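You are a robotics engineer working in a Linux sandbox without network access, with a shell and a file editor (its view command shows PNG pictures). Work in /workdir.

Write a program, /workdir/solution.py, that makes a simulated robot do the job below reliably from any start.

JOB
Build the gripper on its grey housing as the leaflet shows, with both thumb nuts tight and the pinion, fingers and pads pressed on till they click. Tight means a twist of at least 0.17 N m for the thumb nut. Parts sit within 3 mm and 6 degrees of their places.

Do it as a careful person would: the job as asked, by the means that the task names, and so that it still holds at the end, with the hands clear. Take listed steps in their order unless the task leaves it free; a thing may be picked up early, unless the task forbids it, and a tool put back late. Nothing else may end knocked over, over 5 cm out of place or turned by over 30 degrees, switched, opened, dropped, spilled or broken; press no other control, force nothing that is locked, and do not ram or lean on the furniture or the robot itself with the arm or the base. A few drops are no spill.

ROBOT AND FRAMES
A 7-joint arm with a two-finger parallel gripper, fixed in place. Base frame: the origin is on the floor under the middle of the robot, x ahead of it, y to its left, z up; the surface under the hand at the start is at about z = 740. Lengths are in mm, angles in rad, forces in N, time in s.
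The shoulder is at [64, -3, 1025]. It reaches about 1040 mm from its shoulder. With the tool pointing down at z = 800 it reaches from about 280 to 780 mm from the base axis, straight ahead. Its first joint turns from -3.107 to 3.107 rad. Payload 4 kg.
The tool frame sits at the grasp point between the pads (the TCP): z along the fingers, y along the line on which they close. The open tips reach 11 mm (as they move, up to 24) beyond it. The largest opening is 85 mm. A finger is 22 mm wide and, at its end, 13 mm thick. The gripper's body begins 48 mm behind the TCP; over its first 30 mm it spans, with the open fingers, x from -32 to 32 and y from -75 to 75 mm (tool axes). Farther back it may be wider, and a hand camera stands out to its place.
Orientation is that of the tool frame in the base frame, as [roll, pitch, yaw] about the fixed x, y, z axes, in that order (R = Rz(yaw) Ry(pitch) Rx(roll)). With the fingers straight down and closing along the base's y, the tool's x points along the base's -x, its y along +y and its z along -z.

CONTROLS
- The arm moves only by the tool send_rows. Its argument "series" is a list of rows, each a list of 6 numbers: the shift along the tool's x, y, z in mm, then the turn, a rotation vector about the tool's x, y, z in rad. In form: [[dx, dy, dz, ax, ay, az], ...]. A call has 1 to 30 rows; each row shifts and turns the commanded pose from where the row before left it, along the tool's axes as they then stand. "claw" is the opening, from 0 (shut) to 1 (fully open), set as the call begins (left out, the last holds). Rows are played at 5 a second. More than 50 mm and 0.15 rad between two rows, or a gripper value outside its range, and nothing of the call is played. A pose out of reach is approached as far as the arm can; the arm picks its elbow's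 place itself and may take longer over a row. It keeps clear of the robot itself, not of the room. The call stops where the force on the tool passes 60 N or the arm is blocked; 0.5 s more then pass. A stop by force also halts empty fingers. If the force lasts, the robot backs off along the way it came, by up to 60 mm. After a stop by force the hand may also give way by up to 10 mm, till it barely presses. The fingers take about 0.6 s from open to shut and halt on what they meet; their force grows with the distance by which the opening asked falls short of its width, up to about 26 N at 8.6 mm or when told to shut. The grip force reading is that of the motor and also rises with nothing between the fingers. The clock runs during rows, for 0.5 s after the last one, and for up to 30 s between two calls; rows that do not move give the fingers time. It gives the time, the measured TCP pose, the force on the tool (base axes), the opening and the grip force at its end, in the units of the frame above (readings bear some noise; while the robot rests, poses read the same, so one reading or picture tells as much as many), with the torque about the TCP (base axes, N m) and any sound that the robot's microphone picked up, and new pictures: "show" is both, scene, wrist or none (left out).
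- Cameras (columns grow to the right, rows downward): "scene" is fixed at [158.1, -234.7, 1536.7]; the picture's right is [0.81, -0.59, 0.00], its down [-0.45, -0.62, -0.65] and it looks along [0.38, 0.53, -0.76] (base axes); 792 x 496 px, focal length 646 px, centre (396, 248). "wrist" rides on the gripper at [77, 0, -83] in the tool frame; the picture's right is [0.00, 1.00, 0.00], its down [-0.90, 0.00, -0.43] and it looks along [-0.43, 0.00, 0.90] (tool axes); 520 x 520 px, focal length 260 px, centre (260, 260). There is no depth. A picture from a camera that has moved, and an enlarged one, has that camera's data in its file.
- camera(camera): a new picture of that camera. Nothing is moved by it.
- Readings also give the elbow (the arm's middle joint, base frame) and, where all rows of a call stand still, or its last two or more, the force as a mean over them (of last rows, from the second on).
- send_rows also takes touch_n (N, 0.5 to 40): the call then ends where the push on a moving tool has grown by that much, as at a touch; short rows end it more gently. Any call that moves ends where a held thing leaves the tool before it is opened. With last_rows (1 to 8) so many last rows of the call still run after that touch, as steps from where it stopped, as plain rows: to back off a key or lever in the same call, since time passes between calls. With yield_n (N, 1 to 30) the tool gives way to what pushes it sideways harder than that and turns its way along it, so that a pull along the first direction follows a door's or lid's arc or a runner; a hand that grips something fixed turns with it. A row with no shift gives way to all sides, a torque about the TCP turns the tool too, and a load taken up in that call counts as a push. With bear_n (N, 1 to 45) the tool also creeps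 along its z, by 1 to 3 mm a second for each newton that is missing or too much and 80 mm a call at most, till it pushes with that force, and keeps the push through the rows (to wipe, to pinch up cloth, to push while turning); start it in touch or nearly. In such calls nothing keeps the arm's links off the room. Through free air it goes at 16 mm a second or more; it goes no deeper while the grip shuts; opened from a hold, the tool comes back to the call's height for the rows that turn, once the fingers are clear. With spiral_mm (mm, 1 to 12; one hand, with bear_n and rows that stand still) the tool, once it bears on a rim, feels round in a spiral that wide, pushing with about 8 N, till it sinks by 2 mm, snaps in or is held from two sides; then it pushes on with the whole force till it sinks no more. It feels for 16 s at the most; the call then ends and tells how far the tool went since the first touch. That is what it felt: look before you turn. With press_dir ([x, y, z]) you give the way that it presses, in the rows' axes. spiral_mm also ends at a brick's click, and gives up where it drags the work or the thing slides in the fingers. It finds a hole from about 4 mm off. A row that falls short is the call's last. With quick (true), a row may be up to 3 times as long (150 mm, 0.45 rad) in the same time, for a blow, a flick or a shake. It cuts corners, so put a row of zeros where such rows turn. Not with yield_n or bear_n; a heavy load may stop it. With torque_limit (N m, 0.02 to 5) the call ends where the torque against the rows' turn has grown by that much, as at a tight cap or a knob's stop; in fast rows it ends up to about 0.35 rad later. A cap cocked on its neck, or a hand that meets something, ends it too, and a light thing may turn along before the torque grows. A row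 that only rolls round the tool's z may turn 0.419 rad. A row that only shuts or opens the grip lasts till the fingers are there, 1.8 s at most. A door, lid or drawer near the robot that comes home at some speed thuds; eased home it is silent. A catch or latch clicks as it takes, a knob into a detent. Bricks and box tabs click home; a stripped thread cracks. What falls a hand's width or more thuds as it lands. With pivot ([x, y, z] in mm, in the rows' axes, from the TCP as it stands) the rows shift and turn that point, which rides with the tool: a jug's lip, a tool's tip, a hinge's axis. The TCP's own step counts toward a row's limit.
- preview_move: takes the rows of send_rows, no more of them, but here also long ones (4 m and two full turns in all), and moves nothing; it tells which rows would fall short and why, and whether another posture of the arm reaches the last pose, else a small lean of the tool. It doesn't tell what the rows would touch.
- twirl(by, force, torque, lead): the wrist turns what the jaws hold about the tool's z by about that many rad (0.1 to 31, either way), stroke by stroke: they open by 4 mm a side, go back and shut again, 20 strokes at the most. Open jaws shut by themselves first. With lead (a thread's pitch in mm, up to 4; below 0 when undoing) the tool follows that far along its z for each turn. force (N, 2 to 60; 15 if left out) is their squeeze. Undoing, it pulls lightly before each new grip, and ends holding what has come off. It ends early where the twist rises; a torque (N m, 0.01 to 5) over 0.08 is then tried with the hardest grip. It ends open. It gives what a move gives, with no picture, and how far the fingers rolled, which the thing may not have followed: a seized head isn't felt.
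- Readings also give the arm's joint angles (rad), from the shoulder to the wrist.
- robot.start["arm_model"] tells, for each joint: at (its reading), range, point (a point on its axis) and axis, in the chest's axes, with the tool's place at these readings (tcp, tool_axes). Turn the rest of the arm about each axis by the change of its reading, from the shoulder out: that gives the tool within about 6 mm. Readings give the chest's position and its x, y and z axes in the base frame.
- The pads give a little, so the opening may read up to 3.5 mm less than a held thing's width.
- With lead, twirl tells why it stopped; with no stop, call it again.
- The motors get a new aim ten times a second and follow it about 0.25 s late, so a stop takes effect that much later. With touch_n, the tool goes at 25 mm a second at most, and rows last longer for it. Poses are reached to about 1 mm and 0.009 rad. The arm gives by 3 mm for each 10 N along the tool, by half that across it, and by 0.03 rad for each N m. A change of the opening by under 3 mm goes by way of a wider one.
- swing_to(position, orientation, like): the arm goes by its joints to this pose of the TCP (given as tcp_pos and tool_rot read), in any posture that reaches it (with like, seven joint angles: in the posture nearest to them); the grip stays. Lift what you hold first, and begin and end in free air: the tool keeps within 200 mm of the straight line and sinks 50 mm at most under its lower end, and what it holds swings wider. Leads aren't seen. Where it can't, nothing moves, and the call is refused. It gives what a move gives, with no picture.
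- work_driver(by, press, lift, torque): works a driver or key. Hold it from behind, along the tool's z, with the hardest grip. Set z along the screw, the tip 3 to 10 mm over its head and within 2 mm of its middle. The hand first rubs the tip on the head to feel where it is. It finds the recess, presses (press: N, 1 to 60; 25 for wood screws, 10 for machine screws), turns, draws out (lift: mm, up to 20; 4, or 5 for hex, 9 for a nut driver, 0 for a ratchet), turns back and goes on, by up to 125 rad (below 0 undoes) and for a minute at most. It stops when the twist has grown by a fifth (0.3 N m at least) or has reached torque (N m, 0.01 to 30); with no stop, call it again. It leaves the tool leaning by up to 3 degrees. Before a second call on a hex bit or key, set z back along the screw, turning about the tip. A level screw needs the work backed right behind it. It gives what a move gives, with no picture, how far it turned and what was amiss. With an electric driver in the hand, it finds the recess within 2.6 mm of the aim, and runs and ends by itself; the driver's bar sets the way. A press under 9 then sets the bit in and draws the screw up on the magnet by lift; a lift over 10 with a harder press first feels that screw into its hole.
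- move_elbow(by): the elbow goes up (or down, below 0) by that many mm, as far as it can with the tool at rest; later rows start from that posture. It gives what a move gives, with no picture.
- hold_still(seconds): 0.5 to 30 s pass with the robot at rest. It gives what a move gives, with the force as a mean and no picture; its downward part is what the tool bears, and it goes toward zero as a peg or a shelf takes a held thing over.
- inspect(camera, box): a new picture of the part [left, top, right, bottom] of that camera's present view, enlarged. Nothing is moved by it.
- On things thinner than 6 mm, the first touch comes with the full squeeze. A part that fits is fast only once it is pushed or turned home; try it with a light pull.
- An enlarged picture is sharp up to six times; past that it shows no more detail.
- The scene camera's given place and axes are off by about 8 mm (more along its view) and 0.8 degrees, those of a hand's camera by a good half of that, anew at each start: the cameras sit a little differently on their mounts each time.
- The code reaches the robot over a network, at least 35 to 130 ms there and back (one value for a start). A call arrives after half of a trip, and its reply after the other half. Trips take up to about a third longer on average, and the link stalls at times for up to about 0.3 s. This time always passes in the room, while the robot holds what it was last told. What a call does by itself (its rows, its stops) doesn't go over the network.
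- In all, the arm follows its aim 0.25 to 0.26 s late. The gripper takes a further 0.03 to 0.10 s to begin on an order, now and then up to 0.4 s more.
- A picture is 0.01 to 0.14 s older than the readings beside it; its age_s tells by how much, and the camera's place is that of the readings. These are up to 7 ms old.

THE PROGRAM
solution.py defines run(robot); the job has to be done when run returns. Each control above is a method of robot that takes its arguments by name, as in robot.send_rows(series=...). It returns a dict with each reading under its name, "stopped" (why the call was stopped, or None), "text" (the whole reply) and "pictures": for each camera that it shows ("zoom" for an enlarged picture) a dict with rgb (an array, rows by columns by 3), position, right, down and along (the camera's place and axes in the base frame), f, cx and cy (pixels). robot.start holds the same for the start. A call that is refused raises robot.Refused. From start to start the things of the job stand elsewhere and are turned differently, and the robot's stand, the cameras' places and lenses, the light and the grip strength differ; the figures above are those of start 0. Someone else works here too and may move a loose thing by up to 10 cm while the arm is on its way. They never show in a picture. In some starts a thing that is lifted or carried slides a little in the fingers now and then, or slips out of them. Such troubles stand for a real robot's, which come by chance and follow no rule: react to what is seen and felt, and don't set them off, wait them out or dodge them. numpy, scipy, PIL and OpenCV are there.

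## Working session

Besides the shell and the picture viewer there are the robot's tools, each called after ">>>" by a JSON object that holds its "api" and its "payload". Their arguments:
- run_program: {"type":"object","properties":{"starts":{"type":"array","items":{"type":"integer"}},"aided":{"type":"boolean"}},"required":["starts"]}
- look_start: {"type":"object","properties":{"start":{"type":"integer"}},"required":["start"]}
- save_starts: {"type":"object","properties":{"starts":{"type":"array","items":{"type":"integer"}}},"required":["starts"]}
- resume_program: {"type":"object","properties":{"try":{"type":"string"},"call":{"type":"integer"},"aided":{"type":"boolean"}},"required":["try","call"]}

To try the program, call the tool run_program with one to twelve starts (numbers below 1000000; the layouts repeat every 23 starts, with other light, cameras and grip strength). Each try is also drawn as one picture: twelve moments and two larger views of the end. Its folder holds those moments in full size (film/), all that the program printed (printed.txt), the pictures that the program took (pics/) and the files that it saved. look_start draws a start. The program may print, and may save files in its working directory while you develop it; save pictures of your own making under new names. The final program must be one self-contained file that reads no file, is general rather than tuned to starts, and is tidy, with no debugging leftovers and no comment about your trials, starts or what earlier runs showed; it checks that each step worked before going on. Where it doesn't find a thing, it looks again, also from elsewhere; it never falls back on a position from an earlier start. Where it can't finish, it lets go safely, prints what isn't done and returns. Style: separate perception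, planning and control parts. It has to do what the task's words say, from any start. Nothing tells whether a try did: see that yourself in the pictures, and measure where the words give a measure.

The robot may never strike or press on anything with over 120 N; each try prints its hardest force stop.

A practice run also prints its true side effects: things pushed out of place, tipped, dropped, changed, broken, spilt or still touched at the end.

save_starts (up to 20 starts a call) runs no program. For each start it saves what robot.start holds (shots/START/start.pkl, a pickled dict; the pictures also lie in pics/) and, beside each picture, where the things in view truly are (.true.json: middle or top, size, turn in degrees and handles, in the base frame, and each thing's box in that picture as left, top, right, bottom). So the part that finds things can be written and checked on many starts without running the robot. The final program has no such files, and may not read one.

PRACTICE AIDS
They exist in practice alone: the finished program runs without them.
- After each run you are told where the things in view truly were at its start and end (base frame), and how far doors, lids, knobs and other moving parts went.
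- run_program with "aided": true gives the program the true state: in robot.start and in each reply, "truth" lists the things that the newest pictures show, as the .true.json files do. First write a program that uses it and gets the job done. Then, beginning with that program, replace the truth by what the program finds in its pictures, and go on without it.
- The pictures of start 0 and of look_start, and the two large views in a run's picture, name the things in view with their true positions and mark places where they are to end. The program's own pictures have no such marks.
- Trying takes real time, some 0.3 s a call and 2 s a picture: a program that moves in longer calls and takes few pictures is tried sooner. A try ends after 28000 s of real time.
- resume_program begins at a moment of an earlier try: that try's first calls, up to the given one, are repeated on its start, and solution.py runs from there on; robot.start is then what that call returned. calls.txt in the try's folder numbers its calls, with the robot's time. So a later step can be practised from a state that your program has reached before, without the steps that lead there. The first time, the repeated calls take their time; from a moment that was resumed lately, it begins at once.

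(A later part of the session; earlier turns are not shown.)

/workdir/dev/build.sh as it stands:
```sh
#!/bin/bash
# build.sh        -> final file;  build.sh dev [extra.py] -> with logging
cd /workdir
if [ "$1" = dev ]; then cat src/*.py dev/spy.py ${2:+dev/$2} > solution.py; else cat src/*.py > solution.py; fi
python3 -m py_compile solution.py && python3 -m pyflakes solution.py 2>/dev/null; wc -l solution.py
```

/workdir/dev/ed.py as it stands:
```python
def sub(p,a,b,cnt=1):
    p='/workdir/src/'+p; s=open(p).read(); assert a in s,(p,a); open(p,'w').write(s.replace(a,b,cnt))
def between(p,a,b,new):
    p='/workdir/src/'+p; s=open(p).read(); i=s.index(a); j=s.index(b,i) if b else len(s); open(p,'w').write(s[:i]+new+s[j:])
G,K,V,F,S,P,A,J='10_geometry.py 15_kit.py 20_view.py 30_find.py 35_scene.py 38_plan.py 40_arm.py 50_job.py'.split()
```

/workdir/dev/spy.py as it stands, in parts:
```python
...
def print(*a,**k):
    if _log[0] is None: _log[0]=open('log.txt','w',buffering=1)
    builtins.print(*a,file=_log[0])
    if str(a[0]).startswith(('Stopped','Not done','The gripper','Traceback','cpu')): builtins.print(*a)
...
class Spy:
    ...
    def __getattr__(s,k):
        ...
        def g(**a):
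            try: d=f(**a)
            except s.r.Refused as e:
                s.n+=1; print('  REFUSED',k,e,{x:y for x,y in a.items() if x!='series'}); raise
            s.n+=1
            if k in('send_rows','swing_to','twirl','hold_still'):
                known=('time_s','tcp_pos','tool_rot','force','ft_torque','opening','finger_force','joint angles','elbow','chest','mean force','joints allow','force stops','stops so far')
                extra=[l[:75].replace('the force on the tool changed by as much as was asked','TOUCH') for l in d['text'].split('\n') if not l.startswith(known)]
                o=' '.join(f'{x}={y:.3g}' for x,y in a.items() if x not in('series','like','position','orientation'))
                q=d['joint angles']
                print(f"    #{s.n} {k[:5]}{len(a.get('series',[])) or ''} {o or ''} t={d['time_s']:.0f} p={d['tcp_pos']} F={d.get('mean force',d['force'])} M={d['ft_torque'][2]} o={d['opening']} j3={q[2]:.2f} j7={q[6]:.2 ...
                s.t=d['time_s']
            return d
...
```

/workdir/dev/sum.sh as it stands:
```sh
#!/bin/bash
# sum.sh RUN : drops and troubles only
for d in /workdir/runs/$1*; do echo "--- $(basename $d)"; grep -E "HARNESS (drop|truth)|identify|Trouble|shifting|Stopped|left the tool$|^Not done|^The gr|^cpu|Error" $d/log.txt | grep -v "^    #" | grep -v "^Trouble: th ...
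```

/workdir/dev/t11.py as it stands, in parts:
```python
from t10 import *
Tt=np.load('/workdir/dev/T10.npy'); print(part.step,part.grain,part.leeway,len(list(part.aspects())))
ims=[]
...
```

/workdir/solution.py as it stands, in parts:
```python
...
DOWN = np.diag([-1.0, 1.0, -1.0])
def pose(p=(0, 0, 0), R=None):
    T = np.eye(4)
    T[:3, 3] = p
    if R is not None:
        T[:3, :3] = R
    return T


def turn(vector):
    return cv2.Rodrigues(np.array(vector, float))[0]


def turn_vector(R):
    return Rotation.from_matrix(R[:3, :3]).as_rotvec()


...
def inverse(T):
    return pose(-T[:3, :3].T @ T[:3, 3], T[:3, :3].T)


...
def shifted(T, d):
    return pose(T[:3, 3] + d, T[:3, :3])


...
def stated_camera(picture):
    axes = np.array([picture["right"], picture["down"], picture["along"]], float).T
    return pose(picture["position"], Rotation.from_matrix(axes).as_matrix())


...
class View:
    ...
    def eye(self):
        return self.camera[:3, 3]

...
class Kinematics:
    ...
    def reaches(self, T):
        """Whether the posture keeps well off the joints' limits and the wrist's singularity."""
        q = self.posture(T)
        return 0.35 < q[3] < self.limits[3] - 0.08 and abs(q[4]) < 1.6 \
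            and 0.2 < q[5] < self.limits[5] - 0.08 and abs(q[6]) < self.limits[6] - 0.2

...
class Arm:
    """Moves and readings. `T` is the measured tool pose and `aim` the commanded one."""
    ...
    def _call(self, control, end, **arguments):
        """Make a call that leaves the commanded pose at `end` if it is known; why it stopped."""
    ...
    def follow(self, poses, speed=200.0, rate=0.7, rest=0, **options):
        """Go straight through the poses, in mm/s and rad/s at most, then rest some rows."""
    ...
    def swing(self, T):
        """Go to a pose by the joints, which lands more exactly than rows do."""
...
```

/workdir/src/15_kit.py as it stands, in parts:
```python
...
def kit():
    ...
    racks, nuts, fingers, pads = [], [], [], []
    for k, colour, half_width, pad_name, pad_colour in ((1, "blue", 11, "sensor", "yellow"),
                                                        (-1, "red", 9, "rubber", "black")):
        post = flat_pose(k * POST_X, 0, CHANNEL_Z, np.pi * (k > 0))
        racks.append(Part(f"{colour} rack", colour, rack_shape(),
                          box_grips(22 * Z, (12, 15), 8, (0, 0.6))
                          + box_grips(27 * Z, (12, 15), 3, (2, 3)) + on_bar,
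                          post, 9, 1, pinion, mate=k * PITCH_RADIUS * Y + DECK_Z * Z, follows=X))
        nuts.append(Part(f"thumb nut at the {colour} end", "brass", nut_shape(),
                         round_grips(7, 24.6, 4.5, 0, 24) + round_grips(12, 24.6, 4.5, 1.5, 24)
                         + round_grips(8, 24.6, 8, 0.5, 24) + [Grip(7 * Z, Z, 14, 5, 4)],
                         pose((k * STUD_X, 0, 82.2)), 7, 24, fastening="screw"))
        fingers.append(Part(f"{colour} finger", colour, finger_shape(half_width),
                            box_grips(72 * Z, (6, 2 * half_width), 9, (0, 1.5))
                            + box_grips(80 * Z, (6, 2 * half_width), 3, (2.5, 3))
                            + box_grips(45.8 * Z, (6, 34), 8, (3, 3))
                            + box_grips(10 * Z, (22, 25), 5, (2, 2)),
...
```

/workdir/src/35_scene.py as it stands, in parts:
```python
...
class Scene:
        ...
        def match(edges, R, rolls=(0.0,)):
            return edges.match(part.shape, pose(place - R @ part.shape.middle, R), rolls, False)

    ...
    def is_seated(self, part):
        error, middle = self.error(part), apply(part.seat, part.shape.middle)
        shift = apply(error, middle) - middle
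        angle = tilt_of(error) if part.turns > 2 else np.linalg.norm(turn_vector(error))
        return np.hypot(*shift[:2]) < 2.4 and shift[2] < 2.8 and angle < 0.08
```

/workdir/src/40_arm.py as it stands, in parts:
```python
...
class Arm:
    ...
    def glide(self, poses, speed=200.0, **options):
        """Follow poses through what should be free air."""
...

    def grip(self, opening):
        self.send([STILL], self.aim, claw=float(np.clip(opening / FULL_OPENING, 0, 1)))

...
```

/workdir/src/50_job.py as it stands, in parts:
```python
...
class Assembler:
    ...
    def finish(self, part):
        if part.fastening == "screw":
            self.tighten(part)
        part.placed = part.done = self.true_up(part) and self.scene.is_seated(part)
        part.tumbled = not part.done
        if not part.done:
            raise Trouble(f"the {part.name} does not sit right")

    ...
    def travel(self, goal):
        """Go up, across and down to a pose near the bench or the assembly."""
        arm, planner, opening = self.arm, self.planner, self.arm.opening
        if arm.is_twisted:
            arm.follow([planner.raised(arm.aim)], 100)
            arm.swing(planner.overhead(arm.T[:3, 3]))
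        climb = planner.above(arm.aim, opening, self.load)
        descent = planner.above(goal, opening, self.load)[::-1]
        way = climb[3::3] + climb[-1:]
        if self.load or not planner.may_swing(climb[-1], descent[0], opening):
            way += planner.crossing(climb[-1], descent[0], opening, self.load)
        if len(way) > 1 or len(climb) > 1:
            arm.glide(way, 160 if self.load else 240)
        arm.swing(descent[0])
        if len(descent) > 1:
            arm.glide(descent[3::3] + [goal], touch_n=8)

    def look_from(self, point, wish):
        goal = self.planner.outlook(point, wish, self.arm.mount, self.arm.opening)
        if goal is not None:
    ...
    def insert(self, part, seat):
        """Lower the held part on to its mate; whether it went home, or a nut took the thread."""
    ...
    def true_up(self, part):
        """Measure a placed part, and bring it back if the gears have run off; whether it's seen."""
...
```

```bash
cd /workdir; cat src/*.py > solution.py; cat >> solution.py <<'EOF'


def run(robot):
    import pickle
    arm=Arm(robot); T0=arm.T
    rng=np.random.default_rng(1); D=[]
    for i in range(40):
        d=rng.normal(size=3)*(8 if i%2 else 40)
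        T=shifted(T0,d)@pose(R=turn(Z*(rng.uniform(-1.6,1.6) if i%2==0 else 0)))
        T0=pose(T0[:3,3],T[:3,:3])
        if not arm.kinematics.reaches(T): T0=pose(T0[:3,3],DOWN); continue
        rows=i%4==3
        if rows: arm.follow([T],200,touch_n=8)
        else: arm.swing(T)
        Ts=[arm.T]
        c0=stated_camera(robot.inspect(camera='wrist',box=[100,100,300,300])['pictures']['zoom']) if i%3==0 else None
        for k in range(3):
            arm._call('hold_still',arm.aim,seconds=0.5); Ts.append(arm.T)
        c=stated_camera(robot.inspect(camera='wrist',box=[100,100,300,300])['pictures']['zoom'])
        D.append((Ts,c))
        print(rows,[np.round(((t@arm.mount)-(Ts[-1]@arm.mount))[:3,3],2).tolist() for t in Ts[:-1]],[round(np.linalg.norm(turn_vector(inverse(t)@Ts[-1]))*1000,1) for t in Ts[:-1]])
    for k in (0,1,3):
        T=[d[0][k] for d in D]; C=[d[1] for d in D]
        A=np.vstack([np.c_[t[:3,:3],np.eye(3)] for t in T]); b=np.concatenate([(c-t)[:3,3] for c,t in zip(C,T)])
        x=np.linalg.lstsq(A,b,rcond=None)[0]; r=(b-A@x).reshape(-1,3)
        print(k,x.round(2),np.percentile(np.linalg.norm(r,axis=1),[50,90,100]).round(2))
    print(arm.text)
EOF
```

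```text
(no output)
```

>>> {"api": "run_program", "payload": {"starts": [54], "aided": true}}

```text
start 54: the program ran to its end; ended at 240 s after 214 calls; force stops 0; side effects: none; picture: runs/037_start54/film.png
truly, at the start (base frame, mm): servo middle [467.0, 304.0, 764.0], turned 132.0 degrees; slotted cover middle [608.0, 183.0, 744.0], turned 91.0 degrees; toothed rack middle [414.0, 427.0, 757.0], turned -106.0 degrees; toothed rack middle [651.0, -137.0, 757.0], turned -97.0 degrees; pinion middle [551.0, 333.0, 749.0], turned 124.0 degrees; gripper finger middle [667.0, 344.0, 783.0], turned 78.0 degrees; rubber pad middle [490.0, 353.0, 752.0], turned -85.0 degrees; thumb nut middle [501.0, -179.0, 747.0], turned 101.0 degrees; gripper finger middle [447.0, 209.0, 783.0], turned -134.0 degrees; sensor pad middle [419.0, 31.0, 752.0], turned 103.0 degrees; thumb nut middle [585.0, -9.0, 747.0], turned -87.0 degrees
truly, at the end (base frame, mm): servo middle [467.0, 304.0, 764.0], turned 132.0 degrees; slotted cover middle [608.0, 183.0, 744.0], turned 91.0 degrees; toothed rack middle [414.0, 427.0, 757.0], turned -106.0 degrees; toothed rack middle [651.0, -137.0, 757.0], turned -97.0 degrees; pinion middle [551.0, 333.0, 749.0], turned 124.0 degrees; gripper finger middle [667.0, 344.0, 783.0], turned 78.0 degrees; rubber pad middle [490.0, 353.0, 752.0], turned -85.0 degrees; thumb nut middle [501.0, -179.0, 747.0], turned 101.0 degrees; gripper finger middle [447.0, 209.0, 783.0], turned -134.0 degrees; sensor pad middle [419.0, 31.0, 752.0], turned 103.0 degrees; thumb nut middle [585.0, -9.0, 747.0], turned -87.0 degrees
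0.0, 0.0]] [np.float64(0.0), np.float64(0.0), np.float64(0.0)]
False [[0.2, 0.0, -0.3], [0.0, 0.0, 0.1], [0.0, 0.0, 0.0]] [np.float64(0.0), np.float64(0.0), np.float64(0.0)]
False [[-0.92, -0.47, 0.81], [0.0, 0.0, 0.0], [0.0, 0.0, 0.0]] [np.float64(4.5), np.float64(0.0), np.float64(0.0)]
False [[-0.07, -0.17, -0.1], [0.0, 0.0, 0.0], [0.0, 0.0, 0.0]] [np.float64(1.0), np.float64(0.0), np.float64(0.0)]
True [[-0.63, 0.19, 0.2], [0.0, 0.0, -0.1], [0.0, 0.0, 0.0]] [np.float64(2.2), np.float64(0.0), np.float64(0.0)]
False [[-0.1, 0.0, -0.1], [0.0, 0.0, 0.1], [0.0, 0.0, 0.0]] [np.float64(0.0), np.float64(0.0), np.float64(0.0)]
False [[0.1, -0.3, -0.2], [0.0, 0.0, -0.1], [0.0, 0.0, 0.0]] [np.float64(1.2), np.float64(0.0), np.float64(0.0)]
False [[0.1, -0.2, 0.0], [0.0, 0.0, 0.0], [0.0, 0.0, 0.1]] [np.float64(0.0), np.float64(0.0), np.float64(0.0)]
True [[-0.36, 0.25, 0.2], [0.0, 0.0, 0.0], [0.0, 0.0, 0.0]] [np.float64(1.0), np.float64(0.0), np.float64(0.0)]
False [[-0.07, 0.13, -0.2], [0.0, 0.0, 0.0], [0.1, 0.0, 0.0]] [np.float64(1.0), np.float64(0.0), np.float64(0.0)]
False [[0.14, -0.36, 0.06], [0.0, 0.0, -0.1], [0.0, 0.0, 0.0]] [np.float64(2.0), np.float64(0.0), np.float64(0.0)]
False [[0.28, 0.17, -0.46], [0.0, 0.0, 0.1], [0.0, 0.0, 0.0]] [np.float64(2.0), np.float64(0.0), np.float64(0.0)]
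True [[-0.2, -0.1, 0.3], [0.0, 0.0, -0.1], [0.0, 0.0, 0.0]] [np.float64(0.0), np.float64(0.0), np.float64(0.0)]
False [[-0.1, 0.1, -0.1], [0.0, 0.0, 0.1], [0.0, 0.0, 0.0]] [np.float64(0.0), np.float64(0.0), np.float64(0.0)]
False [[0.31, -0.43, 0.56], [-0.1, 0.0, -0.1], [0.0, 0.0, 0.0]] [np.float64(2.0), np.float64(0.0), np.float64(0.0)]
False [[0.0, 0.13, -0.36], [0.0, 0.0, 0.0], [0.0, 0.0, 0.0]] [np.float64(2.0), np.float64(0.0), np.float64(0.0)]
True [[-0.2, 0.0, 0.2], [0.0, 0.0, -0.1], [0.0, 0.0, 0.0]] [np.float64(0.0), np.float64(0.0), np.float64(0.0)]
0 [ 76.83   0.09 -45.05  -1.27   1.28  38.41] [0.42 0.67 1.22]
1 [ 7.687e+01  5.000e-02 -7.589e+01 -1.350e+00  1.170e+00  7.650e+00] [0.25 0.35 0.42]
3 [ 7.687e+01  5.000e-02 -7.675e+01 -1.350e+00  1.160e+00  6.790e+00] [0.23 0.31 0.41]
time_s: 239.7
tcp_pos: [173.8, 434.8, 1068.4]
tool_rot: [-3.138, 0.002, 0.924]
force: [-0.4, -0.2, 0.1]
mean force: [0.0, -0.06, 0.19]
ft_torque: [-0.03, 0.01, 0.0]
opening: 85.3
finger_force: 0.1
joint angles: [1.299, 0.337, -0.014, 1.375, 0.0, 1.431, -0.389]
elbow: [101.7, 132.8, 1423.0]
chest position: [0.0, -0.1, 1024.9]
chest axes: [[1.0, 0.0, 0.0], [0.0, 1.0, 0.0], [0.0, 0.0, 1.0]]
```

```bash
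cd /workdir; cat > /tmp/e4.py <<'EOF'
import sys; sys.path.insert(0,'/workdir/dev')
from ed import *
sub(A,'''    def grip(self, opening):''','''    def settle(self):
        """Let the arm come to rest, so that its reading holds for the pictures that follow."""
        self._call("hold_still", self.aim, seconds=0.5)

    def grip(self, opening):''')
sub(J,'''            arm.glide(descent[3::3] + [goal], touch_n=8)
''','''            arm.glide(descent[3::3] + [goal], touch_n=8)
        if not self.load:
            arm.settle()
''')
sub(J,'''        part.placed = part.done = self.true_up(part) and self.scene.is_seated(part)
''','''        part.placed = part.done = any(self.true_up(part) and self.scene.is_seated(part)
                                      for _ in range(2))
''')
EOF
python3 /tmp/e4.py; sed -i "s/if k in('send_rows','swing_to','twirl','hold_still'):/if k in('send_rows','swing_to','twirl'):/" dev/spy.py; dev/build.sh dev
```

```text
2510 solution.py
```

>>> {"api": "run_program", "payload": {"starts": [70,72,77,79,81,84]}}

```text
start 70: the program ran to its end; ended at 1331 s after 520 calls; force stops 0; side effects: none; picture: runs/038_start70/film.png
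truly, at the start (base frame, mm): servo middle [449.0, 433.0, 764.0], turned 36.0 degrees; slotted cover middle [580.0, 420.0, 744.0], turned -45.0 degrees; toothed rack middle [336.0, 344.0, 757.0], turned -172.0 degrees; toothed rack middle [662.0, 160.0, 757.0], turned -12.0 degrees; pinion middle [561.0, 239.0, 749.0], turned 39.0 degrees; gripper finger middle [379.0, 518.0, 783.0], turned -48.0 degrees; rubber pad middle [503.0, 521.0, 752.0], turned 58.0 degrees; thumb nut middle [487.0, 140.0, 747.0], turned -179.0 degrees; gripper finger middle [613.0, 490.0, 783.0], turned 42.0 degrees; sensor pad middle [710.0, 397.0, 752.0], turned -132.0 degrees; thumb nut middle [580.0, 59.0, 747.0], turned -176.0 degrees
truly, at the end (base frame, mm): servo middle [525.0, 355.0, 790.0], turned -46.0 degrees; slotted cover middle [531.0, 348.0, 819.0], turned -45.0 degrees; toothed rack middle [524.0, 340.0, 821.0], turned -45.0 degrees; toothed rack middle [539.0, 355.0, 821.0], turned 135.0 degrees; pinion middle [532.0, 347.0, 816.0], turned 31.0 degrees; gripper finger middle [505.0, 374.0, 867.0], turned -45.0 degrees; rubber pad middle [505.0, 374.0, 904.0], turned 135.0 degrees; thumb nut middle [588.0, 291.0, 830.0], turned -124.0 degrees; gripper finger middle [559.0, 320.0, 867.0], turned 135.0 degrees; sensor pad middle [559.0, 320.0, 904.0], turned -45.0 degrees; thumb nut middle [475.0, 404.0, 830.0], turned -86.0 degrees; leaflet middle [801.0, 571.0, 873.0], turned -44.0 degrees
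The gripper is built.
cpu 83 rss 267

start 72: the program ran to its end; ended at 1236 s after 468 calls; force stops 0; side effects: none; picture: runs/038_start72/film.png
truly, at the start (base frame, mm): servo middle [423.0, 500.0, 764.0], turned 45.0 degrees; slotted cover middle [632.0, 248.0, 744.0], turned -92.0 degrees; toothed rack middle [661.0, 417.0, 757.0], turned 26.0 degrees; toothed rack middle [459.0, 99.0, 757.0], turned -44.0 degrees; pinion middle [527.0, 494.0, 749.0], turned 90.0 degrees; gripper finger middle [589.0, 590.0, 783.0], turned 88.0 degrees; rubber pad middle [700.0, 212.0, 752.0], turned 3.0 degrees; thumb nut middle [641.0, 100.0, 747.0], turned -14.0 degrees; gripper finger middle [513.0, 414.0, 783.0], turned 109.0 degrees; sensor pad middle [545.0, 124.0, 752.0], turned 159.0 degrees; thumb nut middle [392.0, 244.0, 747.0], turned 14.0 degrees
truly, at the end (base frame, mm): servo middle [522.0, 280.0, 790.0], turned -90.0 degrees; slotted cover middle [522.0, 271.0, 819.0], turned -90.0 degrees; toothed rack middle [511.0, 269.0, 821.0], turned -90.0 degrees; toothed rack middle [532.0, 270.0, 821.0], turned 90.0 degrees; pinion middle [522.0, 270.0, 816.0], turned 65.0 degrees; gripper finger middle [522.0, 307.0, 867.0], turned 90.0 degrees; rubber pad middle [522.0, 307.0, 904.0], turned -90.0 degrees; thumb nut middle [522.0, 190.0, 830.0], turned 42.0 degrees; gripper finger middle [522.0, 232.0, 867.0], turned 90.0 degrees; sensor pad middle [522.0, 232.0, 904.0], turned 90.0 degrees; thumb nut middle [522.0, 350.0, 830.0], turned 35.0 degrees; leaflet middle [862.0, 301.0, 873.0], turned -89.0 degrees
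The gripper is built.
cpu 69 rss 279

start 77: the program ran to its end; ended at 1225 s after 457 calls; force stops 0; side effects: none; picture: runs/038_start77/film.png
truly, at the start (base frame, mm): servo middle [467.0, 304.0, 764.0], turned 132.0 degrees; slotted cover middle [608.0, 183.0, 744.0], turned 91.0 degrees; toothed rack middle [414.0, 427.0, 757.0], turned -106.0 degrees; toothed rack middle [651.0, -137.0, 757.0], turned -97.0 degrees; pinion middle [551.0, 333.0, 749.0], turned 124.0 degrees; gripper finger middle [667.0, 344.0, 783.0], turned 78.0 degrees; rubber pad middle [490.0, 353.0, 752.0], turned -85.0 degrees; thumb nut middle [501.0, -179.0, 747.0], turned 101.0 degrees; gripper finger middle [447.0, 209.0, 783.0], turned -134.0 degrees; sensor pad middle [419.0, 31.0, 752.0], turned 103.0 degrees; thumb nut middle [585.0, -9.0, 747.0], turned -87.0 degrees
truly, at the end (base frame, mm): servo middle [522.0, 180.0, 790.0], turned -90.0 degrees; slotted cover middle [522.0, 170.0, 819.0], turned -90.0 degrees; toothed rack middle [512.0, 170.0, 821.0], turned -90.0 degrees; toothed rack middle [533.0, 171.0, 821.0], turned 90.0 degrees; pinion middle [522.0, 170.0, 816.0], turned 116.0 degrees; gripper finger middle [522.0, 208.0, 867.0], turned 90.0 degrees; rubber pad middle [522.0, 208.0, 904.0], turned -90.0 degrees; thumb nut middle [522.0, 250.0, 830.0], turned -162.0 degrees; gripper finger middle [522.0, 133.0, 867.0], turned -90.0 degrees; sensor pad middle [522.0, 133.0, 904.0], turned 90.0 degrees; thumb nut middle [522.0, 90.0, 830.0], turned -27.0 degrees; leaflet middle [863.0, 158.0, 873.0], turned -91.0 degrees
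The gripper is built.
cpu 77 rss 288

start 79: the program ran to its end; ended at 1225 s after 478 calls; force stops 0; side effects: none; picture: runs/038_start79/film.png
truly, at the start (base frame, mm): servo middle [518.0, 65.0, 764.0], turned 68.0 degrees; slotted cover middle [628.0, 217.0, 744.0], turned -89.0 degrees; toothed rack middle [473.0, 388.0, 757.0], turned 105.0 degrees; toothed rack middle [417.0, 239.0, 757.0], turned 130.0 degrees; pinion middle [522.0, 486.0, 749.0], turned 21.0 degrees; gripper finger middle [592.0, 412.0, 783.0], turned 65.0 degrees; rubber pad middle [654.0, 370.0, 752.0], turned -174.0 degrees; thumb nut middle [383.0, 107.0, 747.0], turned 156.0 degrees; gripper finger middle [322.0, 70.0, 783.0], turned -38.0 degrees; sensor pad middle [700.0, 240.0, 752.0], turned -14.0 degrees; thumb nut middle [470.0, -34.0, 747.0], turned -138.0 degrees; leaflet middle [858.0, 213.0, 873.0], turned -89.0 degrees
truly, at the end (base frame, mm): servo middle [522.0, 230.0, 790.0], turned -91.0 degrees; slotted cover middle [522.0, 220.0, 819.0], turned -90.0 degrees; toothed rack middle [512.0, 220.0, 821.0], turned -90.0 degrees; toothed rack middle [533.0, 220.0, 821.0], turned 90.0 degrees; pinion middle [522.0, 220.0, 816.0], turned -14.0 degrees; gripper finger middle [522.0, 258.0, 867.0], turned 90.0 degrees; rubber pad middle [522.0, 258.0, 904.0], turned 90.0 degrees; thumb nut middle [522.0, 300.0, 830.0], turned -105.0 degrees; gripper finger middle [522.0, 182.0, 867.0], turned -90.0 degrees; sensor pad middle [522.0, 182.0, 904.0], turned -90.0 degrees; thumb nut middle [522.0, 140.0, 830.0], turned -69.0 degrees; leaflet middle [858.0, 213.0, 873.0], turned -89.0 degrees
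The gripper is built.
cpu 82 rss 269

start 81: the program ran to its end; ended at 1337 s after 523 calls; force stops 0; side effects: none; picture: runs/038_start81/film.png
truly, at the start (base frame, mm): servo middle [378.0, -314.0, 764.0], turned -125.0 degrees; slotted cover middle [542.0, -462.0, 744.0], turned 21.0 degrees; toothed rack middle [710.0, -290.0, 757.0], turned 57.0 degrees; toothed rack middle [407.0, -610.0, 757.0], turned 156.0 degrees; pinion middle [753.0, -78.0, 749.0], turned -132.0 degrees; gripper finger middle [421.0, -370.0, 783.0], turned -177.0 degrees; rubber pad middle [868.0, -185.0, 752.0], turned 95.0 degrees; thumb nut middle [596.0, -196.0, 747.0], turned -95.0 degrees; gripper finger middle [610.0, -274.0, 783.0], turned -4.0 degrees; sensor pad middle [367.0, -510.0, 752.0], turned -158.0 degrees; thumb nut middle [293.0, -197.0, 747.0], turned -151.0 degrees
truly, at the end (base frame, mm): slotted cover middle [525.0, -283.0, 819.0], turned 45.0 degrees; toothed rack middle [517.0, -276.0, 821.0], turned -135.0 degrees; toothed rack middle [532.0, -292.0, 821.0], turned 45.0 degrees; pinion middle [525.0, -284.0, 816.0], turned -161.0 degrees; gripper finger middle [551.0, -257.0, 867.0], turned -135.0 degrees; rubber pad middle [551.0, -257.0, 904.0], turned 45.0 degrees; thumb nut middle [468.0, -341.0, 830.0], turned -133.0 degrees; gripper finger middle [498.0, -311.0, 867.0], turned 45.0 degrees; sensor pad middle [498.0, -311.0, 904.0], turned -135.0 degrees; thumb nut middle [581.0, -227.0, 830.0], turned -81.0 degrees; leaflet middle [755.0, -530.0, 873.0], turned -134.0 degrees
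The gripper is built.
cpu 89 rss 266

start 84: the program ran to its end; ended at 1145 s after 441 calls; force stops 0; side effects: none; picture: runs/038_start84/film.png
truly, at the start (base frame, mm): servo middle [407.0, 454.0, 764.0], turned -165.0 degrees; slotted cover middle [645.0, 212.0, 744.0], turned -104.0 degrees; toothed rack middle [594.0, 471.0, 757.0], turned -109.0 degrees; toothed rack middle [408.0, 325.0, 757.0], turned -36.0 degrees; pinion middle [681.0, 353.0, 749.0], turned 63.0 degrees; gripper finger middle [299.0, 393.0, 783.0], turned 128.0 degrees; rubber pad middle [484.0, 414.0, 752.0], turned 106.0 degrees; thumb nut middle [408.0, 110.0, 747.0], turned 116.0 degrees; gripper finger middle [457.0, 49.0, 783.0], turned -7.0 degrees; sensor pad middle [516.0, 30.0, 752.0], turned 175.0 degrees; thumb nut middle [516.0, 92.0, 747.0], turned 48.0 degrees
truly, at the end (base frame, mm): servo middle [522.0, 280.0, 790.0], turned -89.0 degrees; slotted cover middle [521.0, 270.0, 819.0], turned -90.0 degrees; toothed rack middle [511.0, 270.0, 821.0], turned -90.0 degrees; toothed rack middle [533.0, 270.0, 821.0], turned 90.0 degrees; pinion middle [522.0, 270.0, 816.0], turned 65.0 degrees; gripper finger middle [522.0, 308.0, 867.0], turned 90.0 degrees; rubber pad middle [522.0, 309.0, 904.0], turned 90.0 degrees; thumb nut middle [522.0, 350.0, 830.0], turned -173.0 degrees; gripper finger middle [522.0, 232.0, 867.0], turned -90.0 degrees; sensor pad middle [522.0, 232.0, 904.0], turned 90.0 degrees; thumb nut middle [522.0, 190.0, 830.0], turned 116.0 degrees; leaflet middle [837.0, 229.0, 873.0], turned -91.0 degrees
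The gripper is built.
cpu 63 rss 280
```

```bash
cd /workdir; dev/sum.sh 038 200 30; grep -c "left the tool" runs/038*/log.txt; grep -h "^  housing" runs/038*/log.txt | cut -c1-200; python3 - <<'EOF'
import glob,re,numpy as np,collections
D=collections.defaultdict(list)
for f in sorted(glob.glob('runs/038*/log.txt')):
    for l in open(f):
        m=re.match(r'  onseat (.*?) ([\d.]+)/([\d.]+)/([\d.]+) views=(\d) off \[(.*?)\] \[(.*?)\]',l)
        if m:
            n=m[1].split()[-1] if 'nut' not in m[1] else 'nut'
            D[n].append([float(m[2]),*map(float,m[6].split(',')),*map(float,m[7].split(',')),f])
for n,v in D.items():
    a=np.array([x[:7] for x in v]); 
    print(n,len(a),'share min',np.sort(a[:,0])[:4],'z',np.round(np.percentile(a[:,3],[0,50,100]),2),'xy',np.sort(np.hypot(a[:,1],a[:,2])).round(1)[-4:],'tilt',np.sort(np.hypot(a[:,4],a[:,5])).round(1)[-3:],'yaw',np.sort(np.abs(a[:,6]))[-3:])
EOF
grep -h "insert False" runs/03[458]*/log.txt | wc -l; grep -h "insert True" runs/03[458]*/log.txt | wc -l; grep "insert False" runs/03[458]*/log.txt | cut -c1-200
```

```text
--- 038_start70
  shifting servo 1.7s (39.8, 49, 2.03, 'tilt', 14, 14, 'esc', [0, 0, 0], 'let', 0, [244, 454, 740])
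  shifting cover 5.3s (19.5, 26, 5.86, 'tilt', 14, 14, 'esc', [0, 0, 0], 'let', 0, [80, 565, 740])
Trouble: the pinion is not where it was seen.
  shifting blue finger 2.1s (22, 36, 1.74, 'tilt', 7, 7, 'esc', [0, 0, 0], 'let', 0, [267, 444, 740])
  shifting sensor pad 2.8s (31, 45, 1.1, 'tilt', 14, 14, 'esc', [0, 0, 0], 'let', 0, [514, 184, 740])
The gripper is built.
cpu 83 rss 267
--- 038_start72
  identify nut red end True at [394, 239, 750] 4 n=19 4s 0.84/0.87/1.00 ([393.7, 239.2, 747.9], 6, 0, False) d040_ident_thumb_nut_a
  shifting red finger 2.7s (6, 20, 0.91, 'tilt', 24, 24, 'esc', [0, 0, 0], 'let', 0, [353, 393, 741])
The gripper is built.
cpu 69 rss 279
--- 038_start77
  shifting cover 6.2s (19.5, 26, 5.02, 'tilt', 0, 0, 'esc', [0, 0, 0], 'let', 0, [668, 94, 741])
Trouble: the cover is not where it was seen.
The gripper is built.
cpu 77 rss 288
--- 038_start79
  identify nut red end True at [426, 166, 748] 4 n=20 9s 0.92/0.95/1.00 ([425.5, 166.5, 747.1], -85, 0, False) d045_ident_thumb_nut_a
Trouble: the nut red end is not where it was seen.
The gripper is built.
cpu 82 rss 269
--- 038_start81
  shifting servo 2.0s (39.8, 54, 1, 'tilt', 0, 0, 'esc', [0, 0, 0], 'let', 0, [292, -403, 741])
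  shifting nut blue end 4.3s (24.6, 39, 2.18, 'tilt', 14, 14, 'esc', [0, 0, 0], 'let', 0, [540, -96, 741])
  shifting blue rack 2.9s (12, 26, 1.14, 'tilt', 24, 24, 'esc', [0, 0, 0], 'let', 0, [223, -496, 741])
  shifting rubber pad 2.1s (16.3, 30, 0.95, 'tilt', 24, 24, 'esc', [0, 0, 0], 'let', 0, [545, -72, 741])
The gripper is built.
cpu 89 rss 266
--- 038_start84
  shifting red rack 2.6s (12, 26, 1.15, 'tilt', 24, 24, 'esc', [0, 0, 0], 'let', 0, [346, 551, 741])
The gripper is built.
cpu 63 rss 280
runs/038_start70/log.txt:0
runs/038_start72/log.txt:1
runs/038_start77/log.txt:0
runs/038_start79/log.txt:1
runs/038_start81/log.txt:0
runs/038_start84/log.txt:0
  housing 2.0s ([531.65, 347.69, 740.26], [-0.0, 0.0, -0.785]) ([-0.74, 3.22, 3.85], [-0.009, 0.003, 0.0]) [0.74, 0.78, 0.58, 0.59, 0.71, 0.74, 0.59]
  housing 2.4s ([521.6, 270.09, 740.9], [-0.0, 0.0, -1.573]) ([-1.54, 2.55, -2.77], [-0.001, -0.001, 0.009]) [0.63, 0.56, 0.71, 0.67, 0.64, 0.58, 0.68]
  housing 2.6s ([521.71, 170.15, 740.92], [0.0, -0.0, -1.573]) ([0.09, 0.67, -4.53], [-0.002, -0.008, -0.001]) [0.53, 0.55, 0.52, 0.59, 0.62, 0.76, 0.67]
  housing 2.6s ([521.82, 220.07, 740.14], [-0.0, -0.0, -1.573]) ([3.06, -0.53, -3.58], [-0.007, -0.002, -0.004]) [0.57, 0.56, 0.64, 0.64, 0.7, 0.72, 0.68]
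  housing 2.7s ([524.8, -283.74, 740.91], [-0.0, 0.0, -2.357]) ([-3.56, 3.91, -10.27], [0.005, 0.007, 0.005]) [0.61, 0.64, 0.59, 0.61, 0.67, 0.7, 0.62]
  housing 3.1s ([521.71, 270.11, 740.94], [0.0, 0.0, -1.571]) ([-1.44, -4.51, -11.91], [-0.003, 0.005, 0.009]) [0.6, 0.41, 0.71, 0.62, 0.51, 0.62, 0.62]
servo 6 share min [0.83 0.83 0.89 0.89] z [0.03 0.36 0.76] xy [0.6 0.7 0.7 0.8] tilt [0.1 0.2 0.2] yaw [0.2 0.2 0.5]
pinion 12 share min [0.73 0.83 0.87 0.87] z [-0.18  0.49  0.87] xy [0.7 0.8 0.9 0.9] tilt [0.1 0.1 0.1] yaw [0.5 0.9 1. ]
rack 24 share min [0.58 0.67 0.68 0.7 ] z [-0.05  0.68  1.42] xy [1.  1.  1.  1.1] tilt [0.2 0.4 0.4] yaw [0.9 1.  1.3]
cover 6 share min [0.72 0.81 0.81 0.83] z [0.31 0.56 0.95] xy [0.3 0.4 0.4 1.4] tilt [0.2 0.3 0.3] yaw [0.1 0.1 0.2]
nut 12 share min [0.9  0.91 0.93 0.93] z [0.29 0.86 1.37] xy [0.4 0.4 0.4 0.4] tilt [0. 0. 0.] yaw [0. 0. 0.]
finger 24 share min [0.68 0.68 0.68 0.73] z [0.12 1.05 1.83] xy [0.9 1.  1.1 1.3] tilt [0.2 0.3 0.3] yaw [0.5 0.5 0.6]
pad 12 share min [0.78 0.84 0.86 0.9 ] z [0.56 0.92 1.48] xy [0.7 0.8 0.8 1.1] tilt [0.3 0.4 0.4] yaw [0.4 0.4 0.7]
1
244
runs/034_start46/log.txt:  insert False ([-0.03, 0.16, 2.7], [0.004, -0.003, -0.0]) []
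```

```bash
cd /workdir; mkdir -p dev/old/src_038 && cp src/* dev/old/src_038/; grep -h "^  housing" runs/02[0-9]*/log.txt runs/03*/log.txt | python3 -c "
import sys,re,numpy as np
print(sorted(round(float(np.median(eval(l[l.rindex('['):]))),2) for l in sys.stdin))"; sed -i 's/^DROP.update(.*/DROP.update(p=0.55,target=lambda D:-1,seed=11,over=0.12,first=0,tmin=2.5,tmax=10)/' dev/drops.py; dev/build.sh dev drops.py
```

```text
[0.59, 0.59, 0.61, 0.62, 0.62, 0.62, 0.62, 0.62, 0.62, 0.63, 0.63, 0.63, 0.63, 0.63, 0.64, 0.64, 0.64, 0.64, 0.64, 0.64, 0.64, 0.64, 0.65, 0.65, 0.65, 0.65, 0.65, 0.65, 0.65, 0.65, 0.65, 0.65, 0.66, 0.66, 0.66, 0.67, 0.67, 0.67, 0.67, 0.67, 0.68, 0.68, 0.68, 0.68, 0.68, 0.68, 0.68, 0.68, 0.68, 0.68, 0.69, 0.69, 0.69, 0.69, 0.69, 0.69, 0.7, 0.7, 0.7, 0.7, 0.7, 0.7, 0.71, 0.71, 0.71, 0.72, 0.72, 0.73, 0.73, 0.75]
2568 solution.py
```

>>> {"api": "run_program", "payload": {"starts": [1,5,11,16,20], "aided": true}}

```text
start 1: the program ran to its end; ended at 2391 s after 898 calls; force stops 0; side effects: none; picture: runs/039_start1/film.png
truly, at the start (base frame, mm): servo middle [449.0, 433.0, 764.0], turned 36.0 degrees; slotted cover middle [580.0, 420.0, 744.0], turned -45.0 degrees; toothed rack middle [336.0, 344.0, 757.0], turned -172.0 degrees; toothed rack middle [662.0, 160.0, 757.0], turned -12.0 degrees; pinion middle [561.0, 239.0, 749.0], turned 39.0 degrees; gripper finger middle [379.0, 518.0, 783.0], turned -48.0 degrees; rubber pad middle [503.0, 521.0, 752.0], turned 58.0 degrees; thumb nut middle [487.0, 140.0, 747.0], turned -179.0 degrees; gripper finger middle [613.0, 490.0, 783.0], turned 42.0 degrees; sensor pad middle [710.0, 397.0, 752.0], turned -132.0 degrees; thumb nut middle [580.0, 59.0,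 747.0], turned -176.0 degrees
truly, at the end (base frame, mm): servo middle [525.0, 355.0, 790.0], turned -44.0 degrees; slotted cover middle [532.0, 348.0, 819.0], turned 135.0 degrees; toothed rack middle [524.0, 341.0, 821.0], turned -45.0 degrees; toothed rack middle [540.0, 355.0, 821.0], turned 135.0 degrees; pinion middle [532.0, 348.0, 816.0], turned -71.0 degrees; gripper finger middle [504.0, 375.0, 867.0], turned -45.0 degrees; rubber pad middle [504.0, 375.0, 904.0], turned 134.0 degrees; thumb nut middle [588.0, 291.0, 830.0], turned -124.0 degrees; gripper finger middle [559.0, 321.0, 867.0], turned -45.0 degrees; sensor pad middle [559.0, 321.0, 904.0], turned -45.0 degrees; thumb nut middle [475.0, 404.0, 830.0], turned -89.0 degrees; leaflet middle [801.0, 571.0, 873.0], turned -44.0 degrees
The gripper is built.
cpu 436 rss 268

start 5: the program ran to its end; ended at 2530 s after 921 calls; force stops 0; side effects: none; picture: runs/039_start5/film.png
truly, at the start (base frame, mm): servo middle [419.0, 275.0, 764.0], turned -173.0 degrees; slotted cover middle [645.0, 319.0, 744.0], turned -84.0 degrees; toothed rack middle [435.0, 476.0, 757.0], turned 176.0 degrees; toothed rack middle [557.0, -176.0, 757.0], turned 155.0 degrees; pinion middle [639.0, 517.0, 749.0], turned -73.0 degrees; gripper finger middle [357.0, 161.0, 783.0], turned 42.0 degrees; rubber pad middle [485.0, 385.0, 752.0], turned 142.0 degrees; thumb nut middle [562.0, 16.0, 747.0], turned -18.0 degrees; gripper finger middle [474.0, -49.0, 783.0], turned 42.0 degrees; sensor pad middle [620.0, -96.0, 752.0], turned 138.0 degrees; thumb nut middle [668.0, 1.0, 747.0], turned -67.0 degrees; leaflet middle [846.0, 192.0, 873.0], turned -88.0 degrees
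truly, at the end (base frame, mm): servo middle [522.0, 230.0, 790.0], turned -90.0 degrees; slotted cover middle [522.0, 220.0, 819.0], turned -90.0 degrees; toothed rack middle [512.0, 220.0, 821.0], turned -90.0 degrees; pinion middle [522.0, 220.0, 816.0], turned -89.0 degrees; gripper finger middle [522.0, 258.0, 867.0], turned 90.0 degrees; rubber pad middle [522.0, 258.0, 904.0], turned -90.0 degrees; thumb nut middle [522.0, 300.0, 830.0], turned 55.0 degrees; gripper finger middle [522.0, 182.0, 867.0], turned 90.0 degrees; sensor pad middle [522.0, 182.0, 904.0], turned 91.0 degrees; thumb nut middle [522.0, 140.0, 830.0], turned -8.0 degrees; leaflet middle [846.0, 192.0, 873.0], turned -88.0 degrees
The gripper is built.
cpu 543 rss 275

start 11: the program ran to its end; ended at 1739 s after 666 calls; force stops 0; side effects: none; picture: runs/039_start11/film.png
truly, at the start (base frame, mm): servo middle [251.0, 568.0, 764.0], turned -125.0 degrees; slotted cover middle [498.0, 549.0, 744.0], turned -169.0 degrees; toothed rack middle [299.0, 416.0, 757.0], turned -35.0 degrees; toothed rack middle [681.0, 442.0, 757.0], turned 134.0 degrees; pinion middle [334.0, 503.0, 749.0], turned 5.0 degrees; gripper finger middle [328.0, 299.0, 783.0], turned 80.0 degrees; rubber pad middle [342.0, 702.0, 752.0], turned 150.0 degrees; thumb nut middle [614.0, 434.0, 747.0], turned -73.0 degrees; gripper finger middle [659.0, 344.0, 783.0], turned -48.0 degrees; sensor pad middle [567.0, 284.0, 752.0], turned 0.0 degrees; thumb nut middle [506.0, 314.0, 747.0], turned -167.0 degrees
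truly, at the end (base frame, mm): slotted cover middle [461.0, 418.0, 819.0], turned -45.0 degrees; toothed rack middle [454.0, 411.0, 821.0], turned -45.0 degrees; toothed rack middle [469.0, 426.0, 821.0], turned 135.0 degrees; pinion middle [461.0, 418.0, 816.0], turned 58.0 degrees; gripper finger middle [434.0, 446.0, 867.0], turned 135.0 degrees; rubber pad middle [434.0, 446.0, 904.0], turned 135.0 degrees; thumb nut middle [518.0, 362.0, 830.0], turned 5.0 degrees; gripper finger middle [488.0, 391.0, 867.0], turned -45.0 degrees; sensor pad middle [488.0, 391.0, 904.0], turned -45.0 degrees; thumb nut middle [405.0, 475.0, 830.0], turned 9.0 degrees; leaflet middle [695.0, 669.0, 873.0], turned -46.0 degrees
The gripper is built.
cpu 422 rss 284

start 16: the program ran to its end; ended at 2017 s after 721 calls; force stops 0; side effects: none; picture: runs/039_start16/film.png
truly, at the start (base frame, mm): servo middle [380.0, -678.0, 764.0], turned -158.0 degrees; slotted cover middle [185.0, -425.0, 744.0], turned 50.0 degrees; toothed rack middle [527.0, -474.0, 757.0], turned 57.0 degrees; toothed rack middle [-46.0, -643.0, 757.0], turned -138.0 degrees; pinion middle [425.0, -601.0, 749.0], turned -64.0 degrees; gripper finger middle [357.0, -360.0, 783.0], turned 82.0 degrees; rubber pad middle [315.0, -594.0, 752.0], turned 108.0 degrees; thumb nut middle [383.0, -487.0, 747.0], turned 154.0 degrees; gripper finger middle [52.0, -533.0, 783.0], turned 68.0 degrees; sensor pad middle [33.0, -419.0, 752.0], turned 175.0 degrees; thumb nut middle [81.0, -582.0, 747.0], turned -7.0 degrees
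truly, at the end (base frame, mm): servo middle [230.0, -522.0, 790.0], turned -180.0 degrees; slotted cover middle [221.0, -522.0, 819.0], turned 180.0 degrees; toothed rack middle [220.0, -511.0, 821.0], turned 180.0 degrees; toothed rack middle [220.0, -533.0, 821.0], turned 0.0 degrees; pinion middle [220.0, -522.0, 816.0], turned -78.0 degrees; gripper finger middle [258.0, -522.0, 867.0], turned 0.0 degrees; rubber pad middle [258.0, -522.0, 904.0], turned 180.0 degrees; thumb nut middle [300.0, -522.0, 830.0], turned 165.0 degrees; gripper finger middle [182.0, -522.0, 867.0], turned 0.0 degrees; sensor pad middle [182.0, -522.0, 904.0], turned 180.0 degrees; thumb nut middle [140.0, -522.0, 830.0], turned 74.0 degrees; leaflet middle [224.0, -850.0, 873.0], turned 180.0 degrees
The gripper is built.
cpu 439 rss 278

start 20: the program ran to its end; ended at 2287 s after 856 calls; force stops 0; side effects: none; picture: runs/039_start20/film.png
truly, at the start (base frame, mm): servo middle [828.0, 31.0, 764.0], turned 97.0 degrees; slotted cover middle [719.0, 165.0, 744.0], turned 65.0 degrees; toothed rack middle [770.0, 420.0, 757.0], turned 110.0 degrees; toothed rack middle [490.0, -148.0, 757.0], turned -67.0 degrees; pinion middle [495.0, 219.0, 749.0], turned -118.0 degrees; gripper finger middle [423.0, 228.0, 783.0], turned 171.0 degrees; rubber pad middle [642.0, 341.0, 752.0], turned -124.0 degrees; thumb nut middle [529.0, -29.0, 747.0], turned 133.0 degrees; gripper finger middle [741.0, -109.0, 783.0], turned 134.0 degrees; sensor pad middle [563.0, 92.0, 752.0], turned 93.0 degrees; thumb nut middle [697.0, -48.0, 747.0], turned -72.0 degrees
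truly, at the end (base frame, mm): servo middle [622.0, 180.0, 790.0], turned -90.0 degrees; slotted cover middle [622.0, 170.0, 819.0], turned 90.0 degrees; toothed rack middle [612.0, 171.0, 821.0], turned -90.0 degrees; toothed rack middle [633.0, 169.0, 821.0], turned 90.0 degrees; pinion middle [622.0, 170.0, 816.0], turned -117.0 degrees; gripper finger middle [622.0, 209.0, 867.0], turned 89.0 degrees; rubber pad middle [622.0, 209.0, 904.0], turned -90.0 degrees; thumb nut middle [622.0, 250.0, 830.0], turned -153.0 degrees; gripper finger middle [622.0, 131.0, 867.0], turned 90.0 degrees; sensor pad middle [622.0, 131.0, 904.0], turned 90.0 degrees; thumb nut middle [622.0, 90.0, 830.0], turned 139.0 degrees; leaflet middle [962.0, 178.0, 873.0], turned -91.0 degrees
The gripper is built.
cpu 447 rss 311
```

```bash
cd /workdir; grep -c -E "HARNESS drop|left the tool;" runs/039*/log.txt; for d in runs/039*; do echo "--- $d"; grep -E "identify|Trouble|Stopped|REFUSED|insert False" $d/log.txt | grep -v "part slipped" | sed -E 's/views=//; s/\.0([],])/\1/g; s/thumb nut at the/nut/' | cut -c1-135; done
```

```text
runs/039_start1/log.txt:6
runs/039_start11/log.txt:3
runs/039_start16/log.txt:7
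runs/039_start20/log.txt:8
runs/039_start5/log.txt:9
--- runs/039_start1
  identify servo True at [244, 454, 766] 4 n=19 6s 0.89/0.93/0.96 ([244.4, 454.1, 764.9], 158, 0, False) d017_ident_servo
  identify cover False at [454, 448, 818] 4 n=36 67s 0.33/0.29/0.43 False d024_ident_cover
  identify cover True at [580, 504, 744] 4 n=19 21s 0.93/0.91/0.91 ([562.5, 549.1, 744.4], 113, 0, False) d025_ident_cover
Trouble: the pinion is not where it was seen.
  identify pinion True at [531, 348, 820] 4 n=26 17s 0.86/0.90/0.95 ([529.6, 349.7, 820.2], -73, 21, True) d043_ident_pinion
  identify blue finger True at [552, 448, 744] 4 n=20 17s 0.86/0.93/0.99 ([550.9, 447.5, 748.9], -69, 97, True) d079_ident_blue_finger
  identify blue finger True at [249, 504, 752] 4 n=20 15s 0.67/0.62/0.87 ([238.1, 481.1, 757.2], -26, 85, True) d084_ident_blue_finger
Trouble: the rubber pad is not where it was seen.
Trouble: the fingers met something on the way to the rubber pad.
  identify rubber pad False at [505, 376, 904] 4 n=203 48s 0.56/0.50/0.72 False d118_ident_rubber_pad
  identify rubber pad True at [492, 387, 815] 4 n=63 24s 0.78/0.81/0.80 ([488.1, 396.4, 841.5], 135, 178, True) d119_ident_rubber_pad
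  identify rubber pad True at [327, 414, 756] 4 n=26 11s 0.85/0.91/1.00 ([326.8, 413.7, 752.4], -44, 0, False) d123_ident_rubber_pad
--- runs/039_start11
  identify pinion True at [361, 316, 751] 4 n=15 16s 0.86/0.94/0.99 ([365.8, 316.7, 752.2], -42, 127, True) d023_ident_pinion
  identify blue rack True at [631, 356, 763] 4 n=77 75s 0.64/0.82/0.91 ([641.1, 365.4, 758.9], 95, 90, True) d037_ident_blue_rack
  identify nut blue end True at [603, 426, 749] 4 n=20 9s 0.88/0.90/1.00 ([603.1, 426.6, 747.4], 134, 0, False) d059_ident_thumb_nut_a
--- runs/039_start16
  identify servo False at [481, -338, 766] 4 n=33 124s 0.00/0.00/0.47 False d015_ident_servo
  identify servo True at [429, -235, 750] 4 n=19 38s 0.92/0.94/0.92 ([437.6, -234.3, 750.5], 126, 90, True) d016_ident_servo
  identify pinion True at [388, -568, 746] 4 n=20 12s 0.82/0.81/0.97 ([387, -569.7, 749.5], -174, 0, False) d026_ident_pinion
  identify blue rack True at [99, -660, 745] 4 n=65 71s 0.73/0.79/0.92 ([86, -674.9, 757.4], -151, 0, False) d033_ident_blue_rack
  identify red rack True at [428, -464, 746] 4 n=20 33s 0.83/0.86/0.87 ([442.5, -446.9, 757.4], 33, 0, False) d041_ident_red_rack
  identify nut blue end True at [56, -592, 749] 4 n=20 8s 0.96/0.97/1.00 ([57.3, -592.4, 747.4], 168, 0, False) d051_ident_thumb_nut_a
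  identify blue finger True at [182, -520, 890] 4 n=19 7s 0.71/0.83/0.88 ([181.4, -522.3, 869.4], 180, 0, True) d064_ident_blue_finger
  identify red finger True at [278, -496, 845] 4 n=19 23s 0.74/0.84/0.89 ([272.7, -500.4, 866.5], 11, 0, True) d071_ident_red_finger
--- runs/039_start20
  identify servo True at [622, 180, 791] 4 n=22 36s 0.83/0.85/0.90 ([610.9, 179.6, 792.2], -90, 66, True) d019_ident_servo
  identify pinion True at [622, 171, 816] 4 n=19 13s 0.90/0.92/0.97 ([622.4, 169.5, 817.7], 89, 0, True) d030_ident_pinion
  identify blue rack True at [618, -13, 763] 4 n=200 132s 0.57/0.82/1.00 ([615.3, -41.6, 748.9], -67, 132, True) d036_ident_blue_rack
  identify nut blue end False at [622, 90, 830] 4 n=36 19s 0.54/0.37/0.24 False d060_ident_thumb_nut_a
  identify nut blue end False at [623, 169, 833] 4 n=128 51s 0.41/0.52/0.89 False d061_ident_thumb_nut_a
  identify nut blue end True at [584, -106, 757] 4 n=19 9s 0.90/0.88/1.00 ([582.4, -111.5, 747.7], 71, 0, False) d062_ident_thumb_nut_a
  identify blue finger True at [622, 131, 849] 4 n=19 6s 0.78/0.91/0.96 ([622.1, 131.3, 869.6], 90, 0, True) d074_ident_blue_finger
  identify red finger True at [624, 209, 887] 4 n=15 5s 0.63/0.76/0.86 ([622.2, 208.4, 869.7], -91, 0, True) d081_ident_red_finger
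Trouble: the sensor pad is not where it was seen.
  identify sensor pad True at [550, -28, 753] 4 n=19 3s 0.92/0.96/1.00 ([548.9, -27.3, 752.6], 90, 0, False) d090_ident_sensor_pad
  identify rubber pad True at [638, 325, 757] 4 n=20 9s 0.83/0.90/0.89 ([637.8, 324.2, 752.6], -122, 0, False) d098_ident_rubber_pad
--- runs/039_start5
  identify servo False at [498, 241, 829] 4 n=74 152s 0.47/0.52/0.79 False d019_ident_servo
  identify servo True at [376, 99, 762] 4 n=19 37s 0.83/0.87/0.98 ([377.6, 103.7, 765.2], 110, 0, False) d020_ident_servo
  identify pinion True at [412, 321, 758] 4 n=20 16s 0.82/0.84/0.96 ([411.5, 321, 750], 115, 180, True) d030_ident_pinion
  identify pinion True at [395, 307, 754] 4 n=20 16s 0.87/0.90/0.96 ([395.3, 307.7, 750.2], 104, 180, True) d034_ident_pinion
  identify pinion True at [394, 330, 754] 4 n=20 14s 0.86/0.94/0.98 ([394.9, 327.5, 752.7], 127, 126, True) d038_ident_pinion
  identify blue rack True at [538, 187, 816] 4 n=15 6s 0.72/0.72/0.83 ([532, 214.3, 822.3], 90, 0, True) d048_ident_blue_rack
  identify red rack True at [464, 416, 755] 4 n=14 25s 0.72/0.74/0.89 ([446.2, 404.4, 757.8], -165, 0, False) d057_ident_red_rack
  identify nut blue end True at [522, 139, 838] 4 n=19 4s 0.89/0.95/1.00 ([521.9, 140, 836.7], -75, 3, True) d071_ident_thumb_nut_a
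  identify nut red end True at [523, 299, 837] 4 n=19 5s 0.87/0.94/1.00 ([522.1, 300, 836.9], 90, 2, True) d076_ident_thumb_nut_a
  identify blue finger True at [484, 5, 776] 4 n=20 17s 0.63/0.78/0.91 ([484.9, 6.5, 783.8], -126, 0, False) d083_ident_blue_finger
  identify red finger True at [529, 247, 837] 4 n=19 8s 0.73/0.83/0.81 ([521.6, 258.4, 870], 90, 0, True) d092_ident_red_finger
  identify sensor pad True at [602, -45, 756] 4 n=20 11s 0.92/0.98/1.00 ([601.5, -44.6, 752.7], -51, 0, False) d099_ident_sensor_pad
```

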